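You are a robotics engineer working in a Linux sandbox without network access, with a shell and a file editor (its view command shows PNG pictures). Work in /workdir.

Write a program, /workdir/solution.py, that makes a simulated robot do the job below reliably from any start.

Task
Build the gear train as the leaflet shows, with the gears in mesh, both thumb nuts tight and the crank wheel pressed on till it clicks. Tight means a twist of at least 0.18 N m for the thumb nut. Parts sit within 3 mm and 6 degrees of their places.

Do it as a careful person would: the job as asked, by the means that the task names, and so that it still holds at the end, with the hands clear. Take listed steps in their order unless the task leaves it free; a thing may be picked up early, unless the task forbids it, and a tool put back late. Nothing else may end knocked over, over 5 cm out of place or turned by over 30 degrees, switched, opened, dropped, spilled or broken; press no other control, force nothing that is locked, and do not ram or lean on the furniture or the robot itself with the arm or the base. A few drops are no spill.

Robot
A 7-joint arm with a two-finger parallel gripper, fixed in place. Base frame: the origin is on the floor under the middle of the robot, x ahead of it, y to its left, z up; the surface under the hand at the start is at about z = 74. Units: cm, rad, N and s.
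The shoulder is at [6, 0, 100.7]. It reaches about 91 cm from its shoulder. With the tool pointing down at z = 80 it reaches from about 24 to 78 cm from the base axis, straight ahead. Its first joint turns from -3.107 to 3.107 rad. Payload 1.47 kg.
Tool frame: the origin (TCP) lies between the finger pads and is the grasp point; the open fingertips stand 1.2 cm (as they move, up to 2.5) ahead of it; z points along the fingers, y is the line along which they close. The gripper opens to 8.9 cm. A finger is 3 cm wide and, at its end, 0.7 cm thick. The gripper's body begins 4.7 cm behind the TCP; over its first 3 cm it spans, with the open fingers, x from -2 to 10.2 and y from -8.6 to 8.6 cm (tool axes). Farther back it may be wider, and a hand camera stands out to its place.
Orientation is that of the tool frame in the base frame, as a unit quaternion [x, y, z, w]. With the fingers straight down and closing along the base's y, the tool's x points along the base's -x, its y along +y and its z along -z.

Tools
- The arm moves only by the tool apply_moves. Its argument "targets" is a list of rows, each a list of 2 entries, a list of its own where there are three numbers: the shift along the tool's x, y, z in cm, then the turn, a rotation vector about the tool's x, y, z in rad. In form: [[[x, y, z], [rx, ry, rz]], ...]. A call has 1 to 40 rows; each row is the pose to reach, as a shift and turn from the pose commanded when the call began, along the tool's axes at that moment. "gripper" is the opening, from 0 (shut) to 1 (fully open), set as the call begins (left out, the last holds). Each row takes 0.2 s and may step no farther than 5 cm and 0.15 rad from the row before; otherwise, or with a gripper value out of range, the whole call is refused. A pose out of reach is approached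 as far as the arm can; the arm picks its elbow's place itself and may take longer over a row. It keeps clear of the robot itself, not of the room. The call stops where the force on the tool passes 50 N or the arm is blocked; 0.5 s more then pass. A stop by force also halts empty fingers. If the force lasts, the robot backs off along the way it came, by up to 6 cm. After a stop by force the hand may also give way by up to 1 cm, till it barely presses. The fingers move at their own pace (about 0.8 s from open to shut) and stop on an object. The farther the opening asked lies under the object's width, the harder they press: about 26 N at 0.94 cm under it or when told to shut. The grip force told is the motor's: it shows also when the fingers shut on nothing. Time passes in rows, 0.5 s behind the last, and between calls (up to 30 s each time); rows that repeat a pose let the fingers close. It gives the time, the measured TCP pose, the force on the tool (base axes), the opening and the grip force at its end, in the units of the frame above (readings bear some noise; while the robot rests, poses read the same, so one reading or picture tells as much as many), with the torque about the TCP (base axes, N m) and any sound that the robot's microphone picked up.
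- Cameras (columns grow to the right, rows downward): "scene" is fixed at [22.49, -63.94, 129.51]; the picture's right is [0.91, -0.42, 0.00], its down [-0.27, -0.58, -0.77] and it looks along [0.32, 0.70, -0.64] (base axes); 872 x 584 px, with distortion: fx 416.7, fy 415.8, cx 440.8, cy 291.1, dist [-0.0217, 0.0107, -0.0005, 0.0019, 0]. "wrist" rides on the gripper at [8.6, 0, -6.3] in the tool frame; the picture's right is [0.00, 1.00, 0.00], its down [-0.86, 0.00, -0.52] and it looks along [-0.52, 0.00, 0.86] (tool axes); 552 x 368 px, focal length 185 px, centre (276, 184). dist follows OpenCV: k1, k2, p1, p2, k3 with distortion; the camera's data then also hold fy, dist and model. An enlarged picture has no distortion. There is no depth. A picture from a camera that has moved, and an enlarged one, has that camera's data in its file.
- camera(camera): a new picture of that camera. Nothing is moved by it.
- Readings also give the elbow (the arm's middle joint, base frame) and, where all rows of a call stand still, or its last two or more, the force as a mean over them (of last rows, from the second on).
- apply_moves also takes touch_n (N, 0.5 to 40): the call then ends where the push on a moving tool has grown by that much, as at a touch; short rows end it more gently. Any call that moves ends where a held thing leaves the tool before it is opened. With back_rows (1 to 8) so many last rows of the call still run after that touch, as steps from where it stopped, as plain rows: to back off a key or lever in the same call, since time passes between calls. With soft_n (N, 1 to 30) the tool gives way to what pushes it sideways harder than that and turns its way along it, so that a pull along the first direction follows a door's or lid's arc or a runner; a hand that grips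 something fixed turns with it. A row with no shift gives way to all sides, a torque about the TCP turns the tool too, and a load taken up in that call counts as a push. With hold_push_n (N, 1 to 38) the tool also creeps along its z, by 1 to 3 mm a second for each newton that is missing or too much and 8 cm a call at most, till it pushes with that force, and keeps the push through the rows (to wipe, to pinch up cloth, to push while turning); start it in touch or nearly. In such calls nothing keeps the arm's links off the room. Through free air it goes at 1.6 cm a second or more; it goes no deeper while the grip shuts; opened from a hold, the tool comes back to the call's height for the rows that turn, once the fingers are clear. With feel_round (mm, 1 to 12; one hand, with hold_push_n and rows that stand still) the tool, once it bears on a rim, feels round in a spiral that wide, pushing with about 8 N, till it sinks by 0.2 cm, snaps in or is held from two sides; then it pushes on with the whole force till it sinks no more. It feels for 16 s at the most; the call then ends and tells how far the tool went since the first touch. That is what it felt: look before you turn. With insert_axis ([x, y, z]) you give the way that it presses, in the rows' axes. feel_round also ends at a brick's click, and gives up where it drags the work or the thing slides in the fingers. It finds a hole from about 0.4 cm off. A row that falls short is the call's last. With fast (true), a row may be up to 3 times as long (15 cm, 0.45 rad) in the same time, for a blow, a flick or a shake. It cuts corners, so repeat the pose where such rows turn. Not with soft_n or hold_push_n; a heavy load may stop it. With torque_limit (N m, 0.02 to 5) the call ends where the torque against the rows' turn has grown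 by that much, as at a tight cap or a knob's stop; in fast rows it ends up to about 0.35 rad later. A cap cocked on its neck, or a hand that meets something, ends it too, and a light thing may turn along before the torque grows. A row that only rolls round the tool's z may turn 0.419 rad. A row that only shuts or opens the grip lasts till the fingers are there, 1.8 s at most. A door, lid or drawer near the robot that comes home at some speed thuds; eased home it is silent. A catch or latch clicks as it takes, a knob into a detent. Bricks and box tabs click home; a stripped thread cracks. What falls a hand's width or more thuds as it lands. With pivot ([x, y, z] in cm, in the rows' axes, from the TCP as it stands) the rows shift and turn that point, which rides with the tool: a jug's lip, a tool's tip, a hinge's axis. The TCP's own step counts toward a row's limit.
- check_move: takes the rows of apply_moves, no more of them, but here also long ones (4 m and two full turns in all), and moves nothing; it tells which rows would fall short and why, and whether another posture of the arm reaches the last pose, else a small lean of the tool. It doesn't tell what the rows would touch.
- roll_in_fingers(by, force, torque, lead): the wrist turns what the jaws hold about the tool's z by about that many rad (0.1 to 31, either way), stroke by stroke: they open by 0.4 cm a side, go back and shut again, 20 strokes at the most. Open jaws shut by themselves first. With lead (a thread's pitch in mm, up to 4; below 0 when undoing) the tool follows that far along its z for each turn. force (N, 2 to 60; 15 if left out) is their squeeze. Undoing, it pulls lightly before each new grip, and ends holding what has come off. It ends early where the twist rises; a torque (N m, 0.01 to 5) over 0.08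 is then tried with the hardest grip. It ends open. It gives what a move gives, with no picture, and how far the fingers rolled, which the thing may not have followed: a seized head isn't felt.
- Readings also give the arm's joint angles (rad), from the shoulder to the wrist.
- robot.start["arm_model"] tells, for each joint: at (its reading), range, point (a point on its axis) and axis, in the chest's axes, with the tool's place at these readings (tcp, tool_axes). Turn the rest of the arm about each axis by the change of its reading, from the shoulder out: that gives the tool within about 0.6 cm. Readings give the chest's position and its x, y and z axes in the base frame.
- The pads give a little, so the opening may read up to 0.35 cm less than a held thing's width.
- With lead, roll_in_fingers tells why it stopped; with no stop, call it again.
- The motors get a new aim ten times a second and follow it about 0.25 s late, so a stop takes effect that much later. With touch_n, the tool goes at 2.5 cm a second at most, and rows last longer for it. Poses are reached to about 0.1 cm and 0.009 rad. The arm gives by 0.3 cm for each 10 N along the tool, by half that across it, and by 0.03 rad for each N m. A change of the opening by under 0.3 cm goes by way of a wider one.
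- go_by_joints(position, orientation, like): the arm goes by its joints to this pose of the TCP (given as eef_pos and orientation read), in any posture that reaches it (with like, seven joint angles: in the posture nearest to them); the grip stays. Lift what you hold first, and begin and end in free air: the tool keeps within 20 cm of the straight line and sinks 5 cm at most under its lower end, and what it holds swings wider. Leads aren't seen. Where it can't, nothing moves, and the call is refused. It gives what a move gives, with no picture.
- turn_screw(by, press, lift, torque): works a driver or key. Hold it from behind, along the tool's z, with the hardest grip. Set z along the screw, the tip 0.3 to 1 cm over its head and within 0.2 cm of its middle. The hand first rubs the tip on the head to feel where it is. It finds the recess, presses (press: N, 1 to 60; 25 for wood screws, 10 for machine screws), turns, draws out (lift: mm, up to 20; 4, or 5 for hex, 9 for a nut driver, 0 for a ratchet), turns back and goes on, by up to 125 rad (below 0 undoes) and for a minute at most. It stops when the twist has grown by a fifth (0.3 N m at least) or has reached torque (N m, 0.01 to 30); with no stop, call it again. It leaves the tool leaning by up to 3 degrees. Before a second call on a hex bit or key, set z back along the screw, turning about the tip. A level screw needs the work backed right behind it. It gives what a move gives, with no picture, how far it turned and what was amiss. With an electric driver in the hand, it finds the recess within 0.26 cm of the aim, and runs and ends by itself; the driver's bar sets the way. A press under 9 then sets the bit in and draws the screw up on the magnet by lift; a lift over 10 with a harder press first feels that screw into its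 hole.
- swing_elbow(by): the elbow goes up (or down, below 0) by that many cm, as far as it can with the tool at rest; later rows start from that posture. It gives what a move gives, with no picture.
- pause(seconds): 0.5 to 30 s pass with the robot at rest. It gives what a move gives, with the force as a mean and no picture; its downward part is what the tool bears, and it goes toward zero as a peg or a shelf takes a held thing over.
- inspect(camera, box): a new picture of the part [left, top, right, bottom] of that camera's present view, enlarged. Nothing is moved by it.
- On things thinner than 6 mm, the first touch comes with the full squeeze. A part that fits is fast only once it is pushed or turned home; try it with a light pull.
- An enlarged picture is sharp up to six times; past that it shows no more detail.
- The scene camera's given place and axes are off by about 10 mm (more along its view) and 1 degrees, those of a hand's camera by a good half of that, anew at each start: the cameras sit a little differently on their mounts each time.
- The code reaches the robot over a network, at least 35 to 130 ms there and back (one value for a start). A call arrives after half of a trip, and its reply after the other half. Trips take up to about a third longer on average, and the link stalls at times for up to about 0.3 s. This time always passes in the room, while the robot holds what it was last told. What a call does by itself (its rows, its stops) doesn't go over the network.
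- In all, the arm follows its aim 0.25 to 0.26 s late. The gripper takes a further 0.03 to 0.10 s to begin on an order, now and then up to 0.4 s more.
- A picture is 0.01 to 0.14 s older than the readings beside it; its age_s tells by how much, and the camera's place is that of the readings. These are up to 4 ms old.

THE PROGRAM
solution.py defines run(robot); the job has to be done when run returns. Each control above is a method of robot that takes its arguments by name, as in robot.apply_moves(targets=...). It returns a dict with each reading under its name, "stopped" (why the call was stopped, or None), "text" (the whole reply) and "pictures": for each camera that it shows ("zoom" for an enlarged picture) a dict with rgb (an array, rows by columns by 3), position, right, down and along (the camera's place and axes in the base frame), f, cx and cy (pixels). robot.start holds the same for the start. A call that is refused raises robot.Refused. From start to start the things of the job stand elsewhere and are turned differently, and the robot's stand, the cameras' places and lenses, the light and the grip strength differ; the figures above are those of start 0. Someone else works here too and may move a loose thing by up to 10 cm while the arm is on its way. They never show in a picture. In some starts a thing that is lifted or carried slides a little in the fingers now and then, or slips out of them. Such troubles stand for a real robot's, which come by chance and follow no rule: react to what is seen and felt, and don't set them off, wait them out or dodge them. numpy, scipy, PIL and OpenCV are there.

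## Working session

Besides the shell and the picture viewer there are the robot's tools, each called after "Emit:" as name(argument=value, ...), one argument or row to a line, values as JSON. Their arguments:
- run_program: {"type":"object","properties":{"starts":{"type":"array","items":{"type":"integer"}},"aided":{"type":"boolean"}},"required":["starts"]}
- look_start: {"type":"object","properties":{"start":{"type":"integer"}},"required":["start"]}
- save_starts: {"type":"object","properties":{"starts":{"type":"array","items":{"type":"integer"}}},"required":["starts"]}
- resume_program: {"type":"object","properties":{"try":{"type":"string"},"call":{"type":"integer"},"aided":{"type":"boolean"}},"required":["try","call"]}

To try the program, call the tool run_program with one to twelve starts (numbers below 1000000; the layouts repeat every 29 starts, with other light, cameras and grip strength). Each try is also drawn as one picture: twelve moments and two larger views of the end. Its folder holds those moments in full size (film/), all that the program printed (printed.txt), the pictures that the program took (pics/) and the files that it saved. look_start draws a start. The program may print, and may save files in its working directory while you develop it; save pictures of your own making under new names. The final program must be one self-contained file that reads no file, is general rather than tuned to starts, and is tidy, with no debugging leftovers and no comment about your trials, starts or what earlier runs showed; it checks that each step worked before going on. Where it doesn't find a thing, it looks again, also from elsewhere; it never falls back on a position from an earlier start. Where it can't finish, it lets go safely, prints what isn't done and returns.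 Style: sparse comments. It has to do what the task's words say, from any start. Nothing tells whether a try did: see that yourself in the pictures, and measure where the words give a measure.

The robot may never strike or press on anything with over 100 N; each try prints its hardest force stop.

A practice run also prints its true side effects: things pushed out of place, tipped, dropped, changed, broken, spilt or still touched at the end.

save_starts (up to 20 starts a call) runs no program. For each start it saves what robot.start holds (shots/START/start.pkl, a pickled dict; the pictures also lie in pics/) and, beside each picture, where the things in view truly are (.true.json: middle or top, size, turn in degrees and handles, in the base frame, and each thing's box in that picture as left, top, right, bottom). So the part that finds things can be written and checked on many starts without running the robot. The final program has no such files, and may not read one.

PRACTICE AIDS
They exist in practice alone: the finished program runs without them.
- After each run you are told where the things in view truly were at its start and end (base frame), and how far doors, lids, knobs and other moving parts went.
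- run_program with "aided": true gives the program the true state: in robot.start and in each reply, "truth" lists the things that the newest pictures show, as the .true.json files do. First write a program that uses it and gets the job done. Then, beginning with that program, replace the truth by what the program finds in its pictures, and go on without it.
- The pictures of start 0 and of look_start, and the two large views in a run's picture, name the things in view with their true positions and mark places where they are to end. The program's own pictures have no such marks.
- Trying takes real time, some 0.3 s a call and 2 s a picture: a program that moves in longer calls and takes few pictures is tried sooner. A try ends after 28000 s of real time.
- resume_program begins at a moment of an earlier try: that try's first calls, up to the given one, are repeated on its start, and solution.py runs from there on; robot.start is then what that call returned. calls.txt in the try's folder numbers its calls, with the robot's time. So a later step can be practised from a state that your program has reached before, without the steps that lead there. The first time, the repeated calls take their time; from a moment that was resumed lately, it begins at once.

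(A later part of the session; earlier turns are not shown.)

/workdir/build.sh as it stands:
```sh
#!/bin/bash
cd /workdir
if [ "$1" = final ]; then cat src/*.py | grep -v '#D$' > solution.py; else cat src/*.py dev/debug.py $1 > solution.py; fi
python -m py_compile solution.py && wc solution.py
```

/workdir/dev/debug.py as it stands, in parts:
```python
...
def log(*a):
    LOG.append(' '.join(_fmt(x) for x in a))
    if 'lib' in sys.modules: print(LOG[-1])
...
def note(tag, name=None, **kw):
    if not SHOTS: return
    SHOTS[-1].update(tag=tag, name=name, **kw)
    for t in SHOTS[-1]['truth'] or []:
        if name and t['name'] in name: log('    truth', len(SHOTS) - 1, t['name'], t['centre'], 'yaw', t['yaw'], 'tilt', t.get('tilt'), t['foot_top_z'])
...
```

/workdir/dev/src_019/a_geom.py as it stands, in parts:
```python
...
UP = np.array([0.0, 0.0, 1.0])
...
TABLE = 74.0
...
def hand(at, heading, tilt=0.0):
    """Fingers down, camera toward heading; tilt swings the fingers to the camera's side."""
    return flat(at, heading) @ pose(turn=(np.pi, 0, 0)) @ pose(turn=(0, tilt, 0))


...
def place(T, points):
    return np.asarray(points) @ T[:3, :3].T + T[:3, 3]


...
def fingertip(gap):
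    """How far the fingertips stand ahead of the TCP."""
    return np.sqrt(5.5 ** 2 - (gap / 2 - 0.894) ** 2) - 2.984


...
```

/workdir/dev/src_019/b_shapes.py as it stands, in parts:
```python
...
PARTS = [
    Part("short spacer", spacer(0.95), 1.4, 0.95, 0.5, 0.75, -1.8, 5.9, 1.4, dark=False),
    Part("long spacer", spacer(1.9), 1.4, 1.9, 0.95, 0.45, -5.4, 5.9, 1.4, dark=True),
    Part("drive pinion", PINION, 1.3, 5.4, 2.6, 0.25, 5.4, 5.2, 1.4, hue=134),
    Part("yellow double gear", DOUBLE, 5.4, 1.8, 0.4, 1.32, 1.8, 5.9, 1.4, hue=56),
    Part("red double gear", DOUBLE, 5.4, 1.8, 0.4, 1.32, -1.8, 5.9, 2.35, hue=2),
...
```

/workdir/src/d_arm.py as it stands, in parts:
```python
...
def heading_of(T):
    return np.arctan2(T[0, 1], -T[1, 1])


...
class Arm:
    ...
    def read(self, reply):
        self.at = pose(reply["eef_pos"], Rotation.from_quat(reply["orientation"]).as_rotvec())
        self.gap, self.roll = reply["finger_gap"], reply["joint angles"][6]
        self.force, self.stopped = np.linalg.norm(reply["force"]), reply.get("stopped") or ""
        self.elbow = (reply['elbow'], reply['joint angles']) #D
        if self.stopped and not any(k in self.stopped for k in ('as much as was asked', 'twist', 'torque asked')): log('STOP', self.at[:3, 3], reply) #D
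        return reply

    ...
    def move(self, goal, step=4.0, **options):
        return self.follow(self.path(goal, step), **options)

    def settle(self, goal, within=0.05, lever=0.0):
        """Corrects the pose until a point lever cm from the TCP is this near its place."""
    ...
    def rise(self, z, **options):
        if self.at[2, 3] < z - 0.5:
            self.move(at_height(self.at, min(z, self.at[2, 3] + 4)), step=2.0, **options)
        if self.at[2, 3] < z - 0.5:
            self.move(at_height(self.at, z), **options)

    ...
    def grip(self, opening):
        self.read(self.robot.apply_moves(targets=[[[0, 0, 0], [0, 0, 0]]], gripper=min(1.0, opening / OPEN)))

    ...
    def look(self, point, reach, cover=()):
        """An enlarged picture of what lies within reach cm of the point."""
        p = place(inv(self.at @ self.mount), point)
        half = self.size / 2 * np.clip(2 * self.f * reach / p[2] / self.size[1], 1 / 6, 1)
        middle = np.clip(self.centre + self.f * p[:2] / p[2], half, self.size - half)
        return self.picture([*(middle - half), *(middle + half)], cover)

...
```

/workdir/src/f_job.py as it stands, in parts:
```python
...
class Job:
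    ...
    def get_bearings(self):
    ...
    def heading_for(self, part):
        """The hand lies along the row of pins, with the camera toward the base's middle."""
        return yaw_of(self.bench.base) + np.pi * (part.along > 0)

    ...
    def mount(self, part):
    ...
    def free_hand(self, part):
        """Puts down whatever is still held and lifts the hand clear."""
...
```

```bash
cd /workdir && n=$(grep -n "===== second thumb nut 0" runs/020_start43/log.txt | cut -d: -f1); sed -n "$n,\$p" runs/020_start43/log.txt | grep -v "^  move" | cut -c1-220 | head -90; cat dev/mini.py; cat dev/debug.py
```

```text
===== second thumb nut 0
examined second thumb nut 0.957 [ 74.142 -11.51   73.996] axis [0. 0. 1.]
    truth 176 thumb nut (74.200 -11.500 74.700) yaw 64.000 tilt 0 (74.000 75.400)
    truth 176 thumb nut (58.000 7.600 80.100) yaw -137.000 tilt 0 (79.400 80.800)
grip second thumb nut [ 74.142 -11.51   74.   ] 0.000 ([1.572 0.    0.    0.    0.    1.4  ] back 0.000 room 2.596 cost 0.000)
loose second thumb nut 0.900 [ 74.173 -11.517  74.   ] 0.000 moved [ 0.031 -0.007]
    truth 177 thumb nut (74.200 -11.500 74.700) yaw 64.000 tilt 0 (74.000 75.400)
    truth 177 thumb nut (58.000 7.600 80.100) yaw -137.000 tilt 0 (79.400 80.800)
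grip second thumb nut [ 74.173 -11.517  74.   ] 0.000 ([1.572 0.    0.    0.    0.    1.4  ] back 0.000 room 2.571 cost 0.000)
loose second thumb nut 0.841 [ 74.163 -11.474  74.   ] 0.000 moved [-0.01   0.043]
    truth 178 thumb nut (74.200 -11.500 74.700) yaw 64.000 tilt 0 (74.000 75.400)
    truth 178 thumb nut (58.000 7.600 80.100) yaw -137.000 tilt 0 (79.400 80.800)
DROP second thumb nut [ 69.818 -12.566  78.73 ]
SETBACK second thumb nut it slipped from the fingers
===== second thumb nut 1
examined second thumb nut 0.201 [ 71.337 -13.716  77.847] axis [ 0.527  0.197 -0.827]
    truth 181 thumb nut (73.600 -13.100 74.700) yaw 105.000 tilt 180 (74.000 75.400)
    truth 181 thumb nut (58.000 7.600 80.100) yaw -137.000 tilt 0 (79.400 80.800)
base candidates ((0.744 [58. -2. 74.] 1.580) (0.207 [60.55 -1.85 74.  ] 1.520) (0.348 [58.    1.95 74.  ] 1.580) (0.211 [59.4   1.95 74.  ] -1.583) (0.426 [54.1 -2.  74. ] 1.560))
trays (([61.035 22.962] -0.001) ([ 61.97  -27.046] -0.002)) leaflet ([81.765 -2.444] 1.567)
found crank wheel ((0.711 [ 68.021 -23.079  74.4  ]))
found second thumb nut ((0.468 [ 73.473 -13.123  74.   ]))
novel ((3.374 [55.2 -4.8]) (3.193 [55.6 -0.4]) (2.555 [55.6  0. ]) (2.518 [ 73.6 -13.2]) (1.651 [56.4 -8.8]) (1.242 [55.2 -6.4]) (1.065 [57.2  6. ]) (0.351 [80.4  8.8])) last [ 69.826 -12.563]
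examined second thumb nut 0.770 [ 73.511 -13.069  73.663] axis [ 0.036 -0.03   0.999]
    truth 202 thumb nut (73.600 -13.100 74.700) yaw 105.000 tilt 180 (74.000 75.400)
    truth 202 thumb nut (58.000 7.600 80.100) yaw -137.000 tilt 0 (79.400 80.800)
grip second thumb nut [ 73.511 -13.069  74.   ] 0.000 ([1.571 0.    0.    0.    0.    1.4  ] back 0.000 room 2.992 cost 0.000)
loose second thumb nut 0.729 [ 73.603 -12.964  74.   ] 3.130 moved [0.092 0.105]
    truth 203 thumb nut (73.600 -13.100 74.700) yaw 105.000 tilt 180 (74.000 75.400)
    truth 203 thumb nut (58.000 7.600 80.100) yaw -137.000 tilt 0 (79.400 80.800)
grip second thumb nut [ 73.603 -12.964  74.   ] 0.000 ([1.571 0.    0.    0.    0.    1.4  ] back 0.000 room 3.097 cost 0.000)
loose second thumb nut 0.600 [ 73.575 -12.837  74.   ] 3.130 moved [-0.028  0.127]
    truth 204 thumb nut (73.600 -13.100 74.700) yaw 105.000 tilt 180 (74.000 75.400)
    truth 204 thumb nut (58.000 7.600 80.100) yaw -137.000 tilt 0 (79.400 80.800)
base 0.890 [58.008 -1.991 74.   ] 1.568 moved [-0.021  0.053]
    truth 205 gear train base (58.000 -2.000 77.300) yaw -90.000 tilt 0 (74.000 80.600)
held second thumb nut firm 0.495 [ 0.138 -0.002  2.83 ] slid 0.718 [-0.218  0.001  3.257] pitch 0.030 was [ 0.055 -0.     2.83 ] world [ 57.942 -11.482  81.44 ] 3.128
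SLID
    truth 206 thumb nut (58.000 -11.800 82.100) yaw 104.000 tilt 179 (81.400 82.900)
    truth 206 thumb nut (58.000 7.600 80.100) yaw -137.000 tilt 0 (79.400 80.800)
lowered second thumb nut foot 5.691 seat 6.000 entry 6.600
rolled [ 57.89 -11.65  82.54] 
rolled [ 57.94 -11.69  82.49] 
rolled [ 57.98 -11.67  82.48] 
rolled [ 57.97 -11.63  82.46] 
rolled [ 57.96 -11.67  82.48] 
rolled [ 57.95 -11.57  82.51] 
rolled [ 57.92 -11.61  82.51] 
rolled [ 57.97 -11.65  82.62] 
SETBACK second thumb nut it did not come tight
===== second thumb nut 2
examined second thumb nut 0.705 [ 57.991 -11.653  80.751] axis [ 0.028 -0.032 -0.999]
    truth 209 thumb nut (58.000 -11.700 80.100) yaw 168.000 tilt 180 (79.400 80.800)
    truth 209 thumb nut (58.000 7.600 80.100) yaw -137.000 tilt 0 (79.400 80.800)
grip second thumb nut [ 57.991 -11.653  80.751] 3.099 ([ 5.233  0.     0.     0.5   -0.075  1.4  ] back 0.377 room 0.229 cost 25.105)
loose second thumb nut 0.772 [ 57.953 -11.634  80.751] 2.514 moved [-0.038  0.019]
    truth 210 thumb nut (58.000 -11.700 80.100) yaw 168.000 tilt 180 (79.400 80.800)
    truth 210 thumb nut (58.000 7.600 80.100) yaw -137.000 tilt 0 (79.400 80.800)
grip second thumb nut [ 57.953 -11.634  80.751] 3.099 ([-1.05   0.     0.     0.5   -0.075  1.4  ] back 0.377 room 0.229 cost 24.712)
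loose second thumb nut 0.754 [ 58.032 -11.73   80.751] 2.516 moved [ 0.079 -0.096]
    truth 211 thumb nut (58.000 -11.700 80.100) yaw 168.000 tilt 180 (79.400 80.800)
    truth 211 thumb nut (58.000 7.600 80.100) yaw -137.000 tilt 0 (79.400 80.800)
set down second thumb nut tilt 1.200 8.500 [44.609 -7.837 76.675]
elbow ((16.440 5.870 127.860) (0.642 0.250 -0.290 2.498 -1.281 1.220 2.709))
elbow ((16.440 5.870 127.860) (0.642 0.248 -0.291 2.498 -1.283 1.220 2.707))
SETBACK second thumb nut it had to be stood up
===== second thumb nut 3
examined second thumb nut 0.695 [44.352 -8.506 75.26 ] axis [ 0.198 -0.98   0.03 ]
    truth 214 thumb nut (44.500 -9.200 75.300) yaw -168.000 tilt 90 (73.500 77.100)
    truth 214 thumb nut (58.000 7.600 80.100) yaw -137.000 tilt 0 (79.400 80.800)
grip second thumb nut [44.352 -8.506 75.26 ] 1.540 ([-1.371  0.     0.     1.    -0.15   1.4  ] back 0.000 room 3.228 cost 2.364)
loose second thumb nut 0.747 [44.375 -8.503 75.26 ] -0.144 moved [0.022 0.002]
    truth 215 thumb nut (44.500 -9.200 75.300) yaw -168.000 tilt 90 (73.500 77.100)
    truth 215 thumb nut (58.000 7.600 80.100) yaw -137.000 tilt 0 (79.400 80.800)
grip second thumb nut [44.375 -8.503 75.26 ] 1.540 ([-1.397  0.     0.     1.    -0.15   1.4  ] back 0.000 room 3.403 cost 1.927)
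loose second thumb nut 0.764 [44.367 -8.501 75.26 ] -0.137 moved [-0.008  0.002]
    truth 216 thumb nut (44.500 -9.200 75.300) yaw -168.000 tilt 90 (73.500 77.100)
    truth 216 thumb nut (58.000 7.600 80.100) yaw -137.000 tilt 0 (79.400 80.800)
set down second thumb nut tilt 1.200 8.930 [44.696 -8.207 76.583]
elbow ((20.850 4.720 125.980) (0.286 0.379 0.051 2.450 -1.360 1.267 2.817))
elbow ((20.850 4.720 125.980) (0.284 0.377 0.051 2.450 -1.360 1.265 2.817))
SETBACK second thumb nut it had to be stood up
===== second thumb nut 4
examined second thumb nut 0.949 [45.033 -9.353 73.997] axis [0. 0. 1.]
    truth 219 thumb nut (45.000 -9.400 74.700) yaw -109.000 tilt 0 (74.000 75.400)
    truth 219 thumb nut (58.000 7.600 80.100) yaw -137.000 tilt 0 (79.400 80.800)
grip second thumb nut [45.033 -9.353 74.   ] 0.000 ([1.568 0.    0.    0.    0.    1.4  ] back 0.000 room 3.449 cost 0.000)
loose second thumb nut 0.880 [45.014 -9.376 74.   ] -0.000 moved [-0.018 -0.023]
    truth 220 thumb nut (45.000 -9.400 74.700) yaw -109.000 tilt 0 (74.000 75.400)
    truth 220 thumb nut (58.000 7.600 80.100) yaw -137.000 tilt 0 (79.400 80.800)


_Job = Job
class Job(_Job):
    def build(self):
        self.get_bearings()
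        bench, arm = self.bench, self.arm
        far = [p for p, T in bench.loose.items() if T[0, 3] > 70.5 and abs(T[1, 3] - bench.base[1, 3]) < 16 and p.shape is not PINION and p.name != 'long spacer']
        for part in far[:3]:
            self.last = bench.loose[part][:2, 3]
            T = bench.loose[part]
            gap = place(inv(bench.leaflet), T[:3, 3])[1] - part.shape.radius
            top = place(T, (0, 0, part.height if part.shape is not CRANK else 1.2)) - (0.4 * part.shape.radius * (part.shape is CRANK), 0, 0)
            tool = hand(top, azimuth(T), 0.35) @ pose((1.2, 0, -fingertip(0)))
            tool = shifted(tool, (top - place(tool, (1.2, 0, fingertip(0)))))
            log('stage', part.name, gap)
            arm.travel(at_height(tool, TABLE + 11), gripper=0.0)
            arm.move(shifted(tool, 2 * UP))
            arm.move(shifted(tool, -0.8 * UP), step=0.4, touch_n=2)
            arm.move(shifted(arm.at, (gap - 0.1, 0, 0)), step=0.25, hold_push_n=3, soft_n=8)
            arm.rise(SAFE); bench.loose.pop(part)
            self.last = self.last + (gap, 0)
            for attempt in range(6):
                try:
                    log('=====', part.name, attempt)
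                    self.locate(part)
                    if attempt == 0:
                        self.last = place(bench.loose[part], part.middle)[:2]
                        self.drag(part); raise Setback('dragged')
                    self.take_upright(part); self.set_down(part); log('RECOVERED', part.name)
                    self.examine(part, self.last)
                    break
                except (Setback, self.robot.Refused) as e:
                    log('SETBACK', part.name, e); self.free_hand(part)


import pickle, time, sys
np.set_printoptions(suppress=True, precision=3, linewidth=250)
SHOTS = []
STD = ('stopped', 'text', 't', 'eef_pos', 'orientation', 'force', 'torque', 'finger_gap', 'finger_force', 'joint angles', 'elbow', 'chest position', 'chest axes', 'pictures', 'truth', 'mean force')
def _fmt(x):
    if isinstance(x, dict) and 'text' in x:
        extra = [l for l in x['text'].split('\n') if l.split(':')[0] not in STD[1:] and 'joints allow' not in l]
        return f"F {x['force']} gap {x['finger_gap']} t {x['t']} " + ' | '.join(extra)
    if isinstance(x, (float, np.floating)): return f'{x:.3f}'
    if isinstance(x, (list, tuple)): return '(' + ' '.join(_fmt(y) for y in x) + ')'
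    return str(x)
LOG = []
def log(*a):
    LOG.append(' '.join(_fmt(x) for x in a))
    if 'lib' in sys.modules: print(LOG[-1])
TRUTH = {}
def keep(reply, arm, cover):
    P = dict(reply['pictures']['zoom']); P.update(T=arm.at.copy(), gap=arm.gap, mount=arm.mount.copy(), cover=list(cover), truth=reply.get('truth'), tag='')
    P['rgb'] = cv2.imencode('.jpg', P['rgb'], [1, 97])[1]; SHOTS.append(P)
def note(tag, name=None, **kw):
    if not SHOTS: return
    SHOTS[-1].update(tag=tag, name=name, **kw)
    for t in SHOTS[-1]['truth'] or []:
        if name and t['name'] in name: log('    truth', len(SHOTS) - 1, t['name'], t['centre'], 'yaw', t['yaw'], 'tilt', t.get('tilt'), t['foot_top_z'])
def dump():
    pickle.dump(SHOTS, open('shots.pkl', 'wb')); log('cpu', time.process_time()); open('log.txt', 'w').write('\n'.join(LOG))
_run = run
def run(robot):
    try: _run(robot)
    finally:
        dump()
        print('\n'.join(l[:150] for l in LOG if l.startswith(('MODE', 'REFUSED', 'STOP', 'SEAT'))))
```

```bash
cd /workdir && ls runs | tr '\n' ' '; echo; grep -l "rolled" runs/*/log.txt | wc -l; for d in $(grep -l "rolled" runs/0{0,1}*/log.txt runs/02[1-6]*/log.txt 2>/dev/null); do echo -n "$d: "; grep "^rolled\|=====.*nut" $d | sed 's/.*=====.*/#/; s/rolled.*the twist.*/T/; s/rolled.*it turns too.*/S/; s/rolled.*\] *$/-/; s/rolled.*\] \(.*\)/<\1>/' | tr -d '\n'; echo; done
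```

```text
002_start0 003_start0 004_start0 005_start0 006_start0 007_start0 008_start0 009_start12 009_start5 010_start41 010_start7 011_start10 011_start2 011_start8 011_start9 012_start0 013_start1 013_start2 013_start3 013_start4 013_start5 013_start6 014_start1 014_start4 015_start10 015_start11 015_start12 015_start7 015_start8 015_start9 016_start7 017_start0 017_start13 017_start14 017_start2 017_start3 017_start5 017_start6 017_start7 018_start3 019_start30 019_start33 019_start37 019_start38 019_start39 019_start40 020_start31 020_start32 020_start34 020_start35 020_start36 020_start41 020_start42 020_start43 021_start32 022_start0 022_start3 023_start2 023_start3 024_start15 024_start16 024_start17 024_start18 024_start19 024_start20 024_start21 025_start17 025_start46 026_start17 027_start104 027_start133 027_start44 027_start45 027_start47 027_start48 027_start49 027_start50 027_start67 027_start75 
30
runs/014_start1/log.txt: #<gap 3.84 t 425.2 fingers rolled: 17.453 | strokes: 7><gap 3.84 t 484.5 fingers rolled: 15.708 | strokes: 6>T#<gap 3.82 t 616.2 fingers rolled: 20.944 | strokes: 7><gap 3.82 t 675.8 fingers rolled: 15.708 | strokes: 6>T
runs/014_start4/log.txt: #<gap 3.88 t 753.1 fingers rolled: 16.581 | strokes: 6><gap 3.88 t 812.7 fingers rolled: 16.232 | strokes: 6>T#<gap 3.87 t 942.9 fingers rolled: 20.595 | strokes: 7><gap 3.87 t 1002.4 fingers rolled: 15.708 | strokes: 6>T
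runs/017_start14/log.txt: #--T-T#######
runs/017_start7/log.txt: #--TS#######
runs/019_start30/log.txt: ###--TT##--TT
runs/019_start33/log.txt: #--TT##--TT
runs/019_start37/log.txt: ####--TT#--TT#TT
runs/019_start38/log.txt: ##<the grip shut on nothing><the jaws are shut, and hold nothing><the jaws are shut, and hold nothing><the jaws are shut, and hold nothing><the jaws are shut, and hold nothing><the jaws are shut, and hold nothing><the jaws are shut, and hold nothing><the jaws are shut, and hold nothing>############
runs/019_start39/log.txt: ####--TT####--TT
runs/019_start40/log.txt: #--TT#---TT#TT
runs/025_start17/log.txt: #--TT#--TT
runs/025_start46/log.txt: #--TT#--TT
```

```bash
cd /workdir && sed -n 140,192p src/b_shapes.py; grep -h "rolled" runs/01[0-4]*/log.txt runs/01[0-3]*/printed.txt runs/00*/printed.txt 2>/dev/null | cut -c1-260 | head -40
```

```text
DOUBLE = Shape(ring(1.96, 0.82), 2 * np.pi / 5, [ring(0.315, 1.81), ring(0.315, -0.01)],
               prisms=[(teeth(25), 0, 0.8), (teeth(10), 0.8, 1.8)],
               blocks=[(0, 0, 2.35, 0, 0.8), (0, 0, 0.9, 0.8, 1.8)], rough=stack((2.52, 0, 0.8), (1.03, 0.8, 1.8)))
SINGLE = Shape(ring(1.96, 0.82), 2 * np.pi / 25, [ring(0.89, 1.17), ring(0.315, 1.21), ring(0.315, -0.01)],
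               prisms=[(teeth(25), 0, 0.8)], blocks=[(0, 0, 2.35, 0, 0.8), (0, 0, 0.9, 0.8, 1.17)],
               rough=stack((2.52, 0, 0.8)))
BRIDGE = Shape(np.concatenate([oblong(21.2, 2.4, 0.8), ring(0.7, 0.8, AXLES[0])]
                              + [ring(0.35, 0.8, u) for u in STUDS + AXLES[1:]]), 2 * np.pi,
               prisms=[(oblong(21.2, 2.4, 0, counts=(20, 8)), 0, 0.8)],
               rough=Shape(oblong(21.2, 2.4, 0.4, counts=(24, 4))))
NUT = Shape(np.r_[ring(1.27, 1.37), ring(0.31, 1.4)], lines=[ring(1.27, 0.41), ring(0.8, 0), ring(0.31, 0)],
            drums=[(0, 0, 1.27, 0.41, 1.37), (0, 0, 0.8, 0, 0.41)])
CRANK = Shape(np.r_[ring(2.19, 1.13), ring(1.7, 1.2)], 2 * np.pi,
              [ring(2.19, 0.13), ring(2.03, 0), ring(0.42, 0), ring(0.5, 2.93, 1.4)],
              drums=[(0, 0, 2.19, 0.13, 1.13), (1.4, 0, 0.5, 1.2, 2.93)], rough=stack((2.19, 0.1, 1.15)))


@dataclass(eq=False)
class Part:
    name: str
    shape: Shape
    width: float        # between the fingers
    height: float
    waist: float        # height of what the pads hold, over its foot
    topple: float       # the lean from which it still falls back upright
    along: float        # its place on the base's row of pins
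    entry: float        # height of its foot over the table as it meets the pin
    seat: float         # and when it has come to rest there
    hue: float = None   # degrees, for the coloured parts
    dark: bool = None   # for the spacers

    def __post_init__(self):
        self.reversible = self.dark is not None or self.shape is BRIDGE
        self.sure = 0.42 if self.shape is PINION else 0.56
        self.home = self.seat - 0.6 * (self.shape is NUT)
        self.middle = self.height / 2 * UP
        self.size = np.linalg.norm(self.shape.hull - self.middle, axis=1).max()
        self.flip = pose(2 * self.waist * UP, (np.pi, 0, 0))
        self.body = (oblong(20, 1.6, self.waist) if self.shape is BRIDGE else ring(0.36 * self.width, self.waist))[:, 0]


PARTS = [
    Part("short spacer", spacer(0.95), 1.4, 0.95, 0.5, 0.75, -1.8, 5.9, 1.4, dark=False),
    Part("long spacer", spacer(1.9), 1.4, 1.9, 0.95, 0.45, -5.4, 5.9, 1.4, dark=True),
    Part("drive pinion", PINION, 1.3, 5.4, 2.6, 0.25, 5.4, 5.2, 1.4, hue=134),
    Part("yellow double gear", DOUBLE, 5.4, 1.8, 0.4, 1.32, 1.8, 5.9, 1.4, hue=56),
    Part("red double gear", DOUBLE, 5.4, 1.8, 0.4, 1.32, -1.8, 5.9, 2.35, hue=2),
    Part("blue output gear", SINGLE, 5.4, 1.2, 0.4, 1.35, -5.4, 5.9, 3.3, hue=-144),
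    Part("bridge plate", BRIDGE, 2.4, 0.8, 0.4, 1.2, 0.0, 6.8, 4.6, hue=30),
    Part("first thumb nut", NUT, 2.6, 1.4, 0.9, 0.6, 9.6, 6.6, 6.0, hue=48),
    Part("second thumb nut", NUT, 2.6, 1.4, 0.9, 0.6, -9.6, 6.6, 6.0, hue=48),
    Part("crank wheel", CRANK, 4.4, 3.0, 0.65, 1.1, 5.4, 6.8, 6.0),
]
rolled [57.98 -2.42 82.68] F [-0.5, 0.2, -0.8] gap 3.84 t 425.2 fingers rolled: 17.453 | strokes: 7
rolled [57.91 -2.4  82.44] F [-0.6, -0.1, 0.7] gap 3.84 t 484.5 fingers rolled: 15.708 | strokes: 6
rolled [57.96 -2.42 82.39] F [0.1, 0.2, 0.1] gap 3.84 t 518.6 fingers rolled: 4.538 | strokes: 4 | stopped: the twist at the wrist rose to the torque asked for
rolled [ 57.92 -21.63  82.59] F [0.2, -0.5, 0.3] gap 3.82 t 616.2 fingers rolled: 20.944 | strokes: 7
rolled [ 57.94 -21.61  82.34] F [0.2, -0.8, 0.3] gap 3.82 t 675.8 fingers rolled: 15.708 | strokes: 6
rolled [ 57.94 -21.61  82.33] F [-0.9, -0.7, 0.0] gap 3.89 t 699.2 fingers rolled: 1.501 | strokes: 3 | stopped: the twist at the wrist rose to the torque asked for
rolled [57.99 17.59 82.68] F [-0.2, 0.3, 0.1] gap 3.88 t 753.1 fingers rolled: 16.581 | strokes: 6
rolled [58.04 17.55 82.58] F [0.4, -0.5, 0.5] gap 3.88 t 812.7 fingers rolled: 16.232 | strokes: 6
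rolled [57.97 17.56 82.54] F [0.3, -0.8, 0.1] gap 3.88 t 848.8 fingers rolled: 5.899 | strokes: 4 | stopped: the twist at the wrist rose to the torque asked for
rolled [57.93 -1.64 82.6 ] F [-0.4, 0.6, -0.2] gap 3.87 t 942.9 fingers rolled: 20.595 | strokes: 7
rolled [58.04 -1.66 82.39] F [-0.3, -0.4, 1.0] gap 3.87 t 1002.4 fingers rolled: 15.708 | strokes: 6
rolled [57.94 -1.72 82.38] F [-0.5, 0.3, 0.7] gap 3.94 t 1035.9 fingers rolled: 2.164 | strokes: 4 | stopped: the twist at the wrist rose to the torque asked for
rolled [57.92  7.6  82.64] F [0.4, 0.8, -0.3] gap 4.0 t 430.1 fingers rolled: 16.406 | strokes: 6 None
rolled [57.97  7.58 82.49] F [0.4, 0.4, -0.8] gap 3.88 t 490.0 fingers rolled: 16.057 | strokes: 6 None
rolled [57.97  7.6  82.41] F [0.0, 0.0, 0.0] gap 3.97 t 525.5 fingers rolled: 5.707 | strokes: 4 | stopped: the twist at the wrist rose to the torque asked for 'the twist at the wrist rose to the torque asked for'
rolled [ 58.02 -11.55  82.61] F [0.7, -0.7, -1.2] gap 3.91 t 630.0 fingers rolled: 16.93 | strokes: 6 None
rolled [ 57.98 -11.55  82.43] F [0.3, -0.8, -0.7] gap 3.91 t 689.5 fingers rolled: 16.406 | strokes: 6 None
rolled [ 57.97 -11.6   82.3 ] F [0.3, -0.2, 0.3] gap 3.91 t 724.9 fingers rolled: 4.835 | strokes: 4 | stopped: the twist at the wrist rose to the torque asked for 'the twist at the wrist rose to the torque asked for'
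rolled [58.    2.6  82.77] F [0.1, 0.1, -0.2] gap 3.83 t 475.9 fingers rolled: 16.93 | strokes: 6 None
rolled [57.91  2.59 82.6 ] F [0.3, -0.4, 0.5] gap 3.83 t 535.5 fingers rolled: 16.232 | strokes: 6 None
rolled [57.95  2.48 82.57] F [-0.3, -0.4, 0.6] gap 3.85 t 570.5 fingers rolled: 5.166 | strokes: 4 | stopped: the twist at the wrist rose to the torque asked for 'the twist at the wrist rose to the torque asked for'
rolled [ 57.88 -16.65  82.8 ] F [-0.1, -1.2, -0.2] gap 3.88 t 670.0 fingers rolled: 17.802 | strokes: 7 None
rolled [ 57.93 -16.65  82.71] F [0.4, 0.5, 0.0] gap 3.88 t 729.3 fingers rolled: 15.708 | strokes: 6 None
rolled [ 57.82 -16.58  82.63] F [-0.3, 0.5, 0.5] gap 3.88 t 763.4 fingers rolled: 4.712 | strokes: 4 | stopped: the twist at the wrist rose to the torque asked for 'the twist at the wrist rose to the torque asked for'
rolled [57.99 -2.42 82.62] F [0.0, 0.8, 0.0] gap 3.89 t 409.8 fingers rolled: 16.755 | strokes: 6 None
rolled [57.9  -2.4  82.44] F [-0.3, 0.2, -0.4] gap 3.89 t 469.7 fingers rolled: 16.581 | strokes: 6 None
rolled [57.89 -2.41 82.35] F [0.3, -0.8, -0.6] gap 3.89 t 534.7 fingers rolled: 8.221 | strokes: 8 | stopped: the twist at the wrist rose to the torque asked for 'the twist at the wrist rose to the torque asked for'
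rolled [ 57.95 -21.65  82.61] F [-0.2, -0.5, -0.2] gap 3.87 t 623.2 fingers rolled: 20.944 | strokes: 7 None
rolled [ 57.89 -21.61  82.45] F [0.3, -0.3, 0.7] gap 3.87 t 682.8 fingers rolled: 15.708 | strokes: 6 None
rolled [ 57.89 -21.62  82.42] F [0.2, 0.2, 0.2] gap 3.84 t 705.9 fingers rolled: 1.222 | strokes: 3 | stopped: the twist at the wrist rose to the torque asked for 'the twist at the wrist rose to the torque asked for'
rolled [58.03 17.58 82.64] F [-0.1, -0.3, -0.5] gap 4.01 t 536.0 fingers rolled: 16.232 | strokes: 6 None
rolled [58.04 17.59 82.48] F [1.3, 0.1, 0.7] gap 3.94 t 596.6 fingers rolled: 16.581 | strokes: 6 None
rolled [58.07 17.54 82.38] F [0.6, 0.6, 0.1] gap 3.87 t 642.9 fingers rolled: 6.789 | strokes: 5 | stopped: the twist at the wrist rose to the torque asked for 'the twist at the wrist rose to the torque asked for'
rolled [57.96 -1.65 82.91] F [-0.1, -0.9, 0.3] gap 3.98 t 732.9 fingers rolled: 17.453 | strokes: 7 None
rolled [57.95 -1.68 82.78] F [-0.6, -0.2, -1.5] gap 3.9 t 792.8 fingers rolled: 15.708 | strokes: 6 None
rolled [57.96 -1.68 82.77] F [-0.5, 0.3, 0.2] gap 3.9 t 829.8 fingers rolled: 5.585 | strokes: 4 | stopped: the twist at the wrist rose to the torque asked for 'the twist at the wrist rose to the torque asked for'
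rolled [57.95 17.61 82.76] F [1.0, 0.2, -0.2] gap 3.86 t 432.5 fingers rolled: 16.406 | strokes: 6 None
rolled [57.96 17.59 82.61] F [0.7, -1.1, -0.5] gap 3.86 t 492.5 fingers rolled: 16.406 | strokes: 6 None
rolled [57.94 17.56 82.5 ] F [-0.4, 0.6, 0.5] gap 3.83 t 527.5 fingers rolled: 5.166 | strokes: 4 | stopped: the twist at the wrist rose to the torque asked for 'the twist at the wrist rose to the torque asked for'
rolled [57.97 -1.67 82.58] F [-0.5, 0.3, -0.3] gap 3.85 t 622.0 fingers rolled: 17.453 | strokes: 7 None
```

```bash
cd /workdir && cat > dev/mini2.py <<'EOF'


_Job = Job
class Job(_Job):
    def build(self):
        self.get_bearings()
        for part in PARTS[6:9]:
            self.last, self.doubtful, self.examined = None, [], False
            for attempt in range(3):
                try:
                    log('=====', part.name, attempt)
                    self.mount(part)
                    break
                except (Setback, self.robot.Refused) as e:
                    log('SETBACK', part.name, e); self.free_hand(part)

    def tighten(self, part):
        arm = self.arm
        waist = place(arm.at @ self.held, part.waist * UP)
        arm.grip(part.width + 1.2)
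        self.held = None
        arm.settle(hand(waist + (fingertip(part.width) - 0.5) * UP, heading_of(arm.at)), 0.06)
        first = part is PARTS[7]
        for i, force in enumerate((30, 30, 30, 30, 15, 30, 15, 30, 15) if first else (15, 15, 15, 15, 30, 15, 30, 15, 30)):
            reply = arm.read(self.robot.roll_in_fingers(by=31, lead=1.0, torque=0.25, force=force))
            log('rolled', force, arm.at[:3, 3], heading_of(arm.at), reply['torque'], reply)
            arm.look(waist, 3)
            note('nut', part.name); note('nut', 'gear train base')
        arm.rise(TABLE + 12)
        arm.move(hand(arm.at[:3, 3], self.heading_for(part)))
EOF
./build.sh dev/mini2.py
```

```text
 1571  9520 76536 solution.py
```

Emit:
run_program(
  starts=[48,50],
  aided=true,
)

```text
start 48: the program ran to its end; ended at 1438 s after 266 calls; force stops 0; side effects: none; picture: runs/028_start48/film.png
truly, at the start (base frame, cm): short spacer middle [47.7, 18.5, 74.5], turned -3.0 degrees; long spacer middle [45.8, 35.5, 74.9], turned -90.0 degrees; drive pinion middle [70.6, 9.3, 76.7], turned -125.0 degrees; yellow double gear middle [42.1, 9.4, 74.9], turned 85.0 degrees; red double gear middle [61.0, 27.2, 75.3], turned -90.0 degrees; blue output gear middle [68.9, 27.2, 75.0], turned -85.0 degrees; bridge plate middle [62.0, -32.0, 74.8], turned -1.0 degrees; thumb nut middle [76.6, -13.6, 74.7], turned 23.0 degrees; thumb nut middle [40.1, -10.4, 74.7], turned -119.0 degrees; crank wheel middle [75.2, -4.2, 75.5], turned 21.0 degrees; gear tray middle [61.0, 23.0, 74.6], turned -90.0 degrees; gear train base middle [58.0, -2.0, 77.3], turned -90.0 degrees
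truly, at the end (base frame, cm): short spacer middle [47.7, 18.5, 74.5], turned -3.0 degrees; long spacer middle [45.8, 35.5, 74.9], turned -90.0 degrees; drive pinion middle [70.6, 9.3, 76.7], turned -125.0 degrees; yellow double gear middle [42.1, 9.4, 74.9], turned 85.0 degrees; red double gear middle [61.0, 27.2, 75.3], turned -90.0 degrees; blue output gear middle [68.9, 27.2, 75.0], turned -85.0 degrees; bridge plate middle [58.0, -2.1, 79.0], turned -90.0 degrees; thumb nut middle [58.0, 7.4, 80.1], turned 30.0 degrees; thumb nut middle [57.8, -11.8, 80.1], turned -147.0 degrees; crank wheel middle [75.2, -4.2, 75.5], turned 21.0 degrees; gear train base middle [57.9, -2.2, 77.3], turned -90.0 degrees; fittings tray middle [62.0, -27.0, 74.6], turned -90.0 degrees; gear train leaflet middle [90.0, -2.0, 87.3], turned -90.0 degrees; gear tray middle [61.0, 23.0, 74.6], turned -90.0 degrees
Built, but the crank wheel was not heard to click.
STOP [ 75.44 -12.26  79.55] F [-0.4, 0.1, -0.1] gap 0.0 t 222.0 stopped in row 3: the held thing left the tool; the commanded pose is now the measured

start 50: the program ran to its end; ended at 1279 s after 154 calls; force stops 0; side effects: none; picture: runs/028_start50/film.png
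truly, at the start (base frame, cm): short spacer middle [43.5, 4.5, 74.5], turned -40.0 degrees; long spacer middle [73.0, 3.7, 74.9], turned -125.0 degrees; drive pinion middle [76.9, 7.3, 76.7], turned 81.0 degrees; yellow double gear middle [38.6, 16.6, 74.9], turned 7.0 degrees; red double gear middle [61.0, 27.2, 75.3], turned -90.0 degrees; blue output gear middle [68.9, 27.2, 75.0], turned -85.0 degrees; bridge plate middle [61.1, -32.0, 74.8], turned -1.0 degrees; thumb nut middle [52.7, -22.9, 75.1], turned -93.0 degrees; thumb nut middle [58.9, -22.9, 75.1], turned -95.0 degrees; crank wheel middle [73.5, -5.8, 75.5], turned 130.0 degrees; gear train base middle [58.0, -2.0, 77.3], turned -90.0 degrees; gear tray middle [61.0, 23.0, 74.6], turned -90.0 degrees
truly, at the end (base frame, cm): short spacer middle [43.5, 4.5, 74.5], turned -40.0 degrees; yellow double gear middle [38.6, 16.6, 74.9], turned 7.0 degrees; red double gear middle [61.0, 27.2, 75.3], turned -90.0 degrees; blue output gear middle [68.9, 27.2, 75.0], turned -85.0 degrees; bridge plate middle [57.9, -2.2, 79.0], turned -90.0 degrees; thumb nut middle [57.8, -11.7, 80.1], turned -126.0 degrees; thumb nut middle [57.9, 7.5, 80.1], turned -126.0 degrees; crank wheel middle [73.5, -5.8, 75.5], turned 130.0 degrees; gear train base middle [57.8, -2.1, 77.3], turned -90.0 degrees; fittings tray middle [61.1, -27.0, 74.6], turned -90.0 degrees; gear train leaflet middle [90.0, -2.0, 87.3], turned -90.0 degrees; gear tray middle [61.0, 23.0, 74.6], turned -90.0 degrees
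Built, but the crank wheel was not heard to click.
STOP [ 57.99 -11.6   82.47] F [0.5, 0.0, 0.4] gap 3.87 t 906.2 fingers rolled: 11.868 | strokes: 6 | stopped: it turns too hard, or the strokes slip,
```

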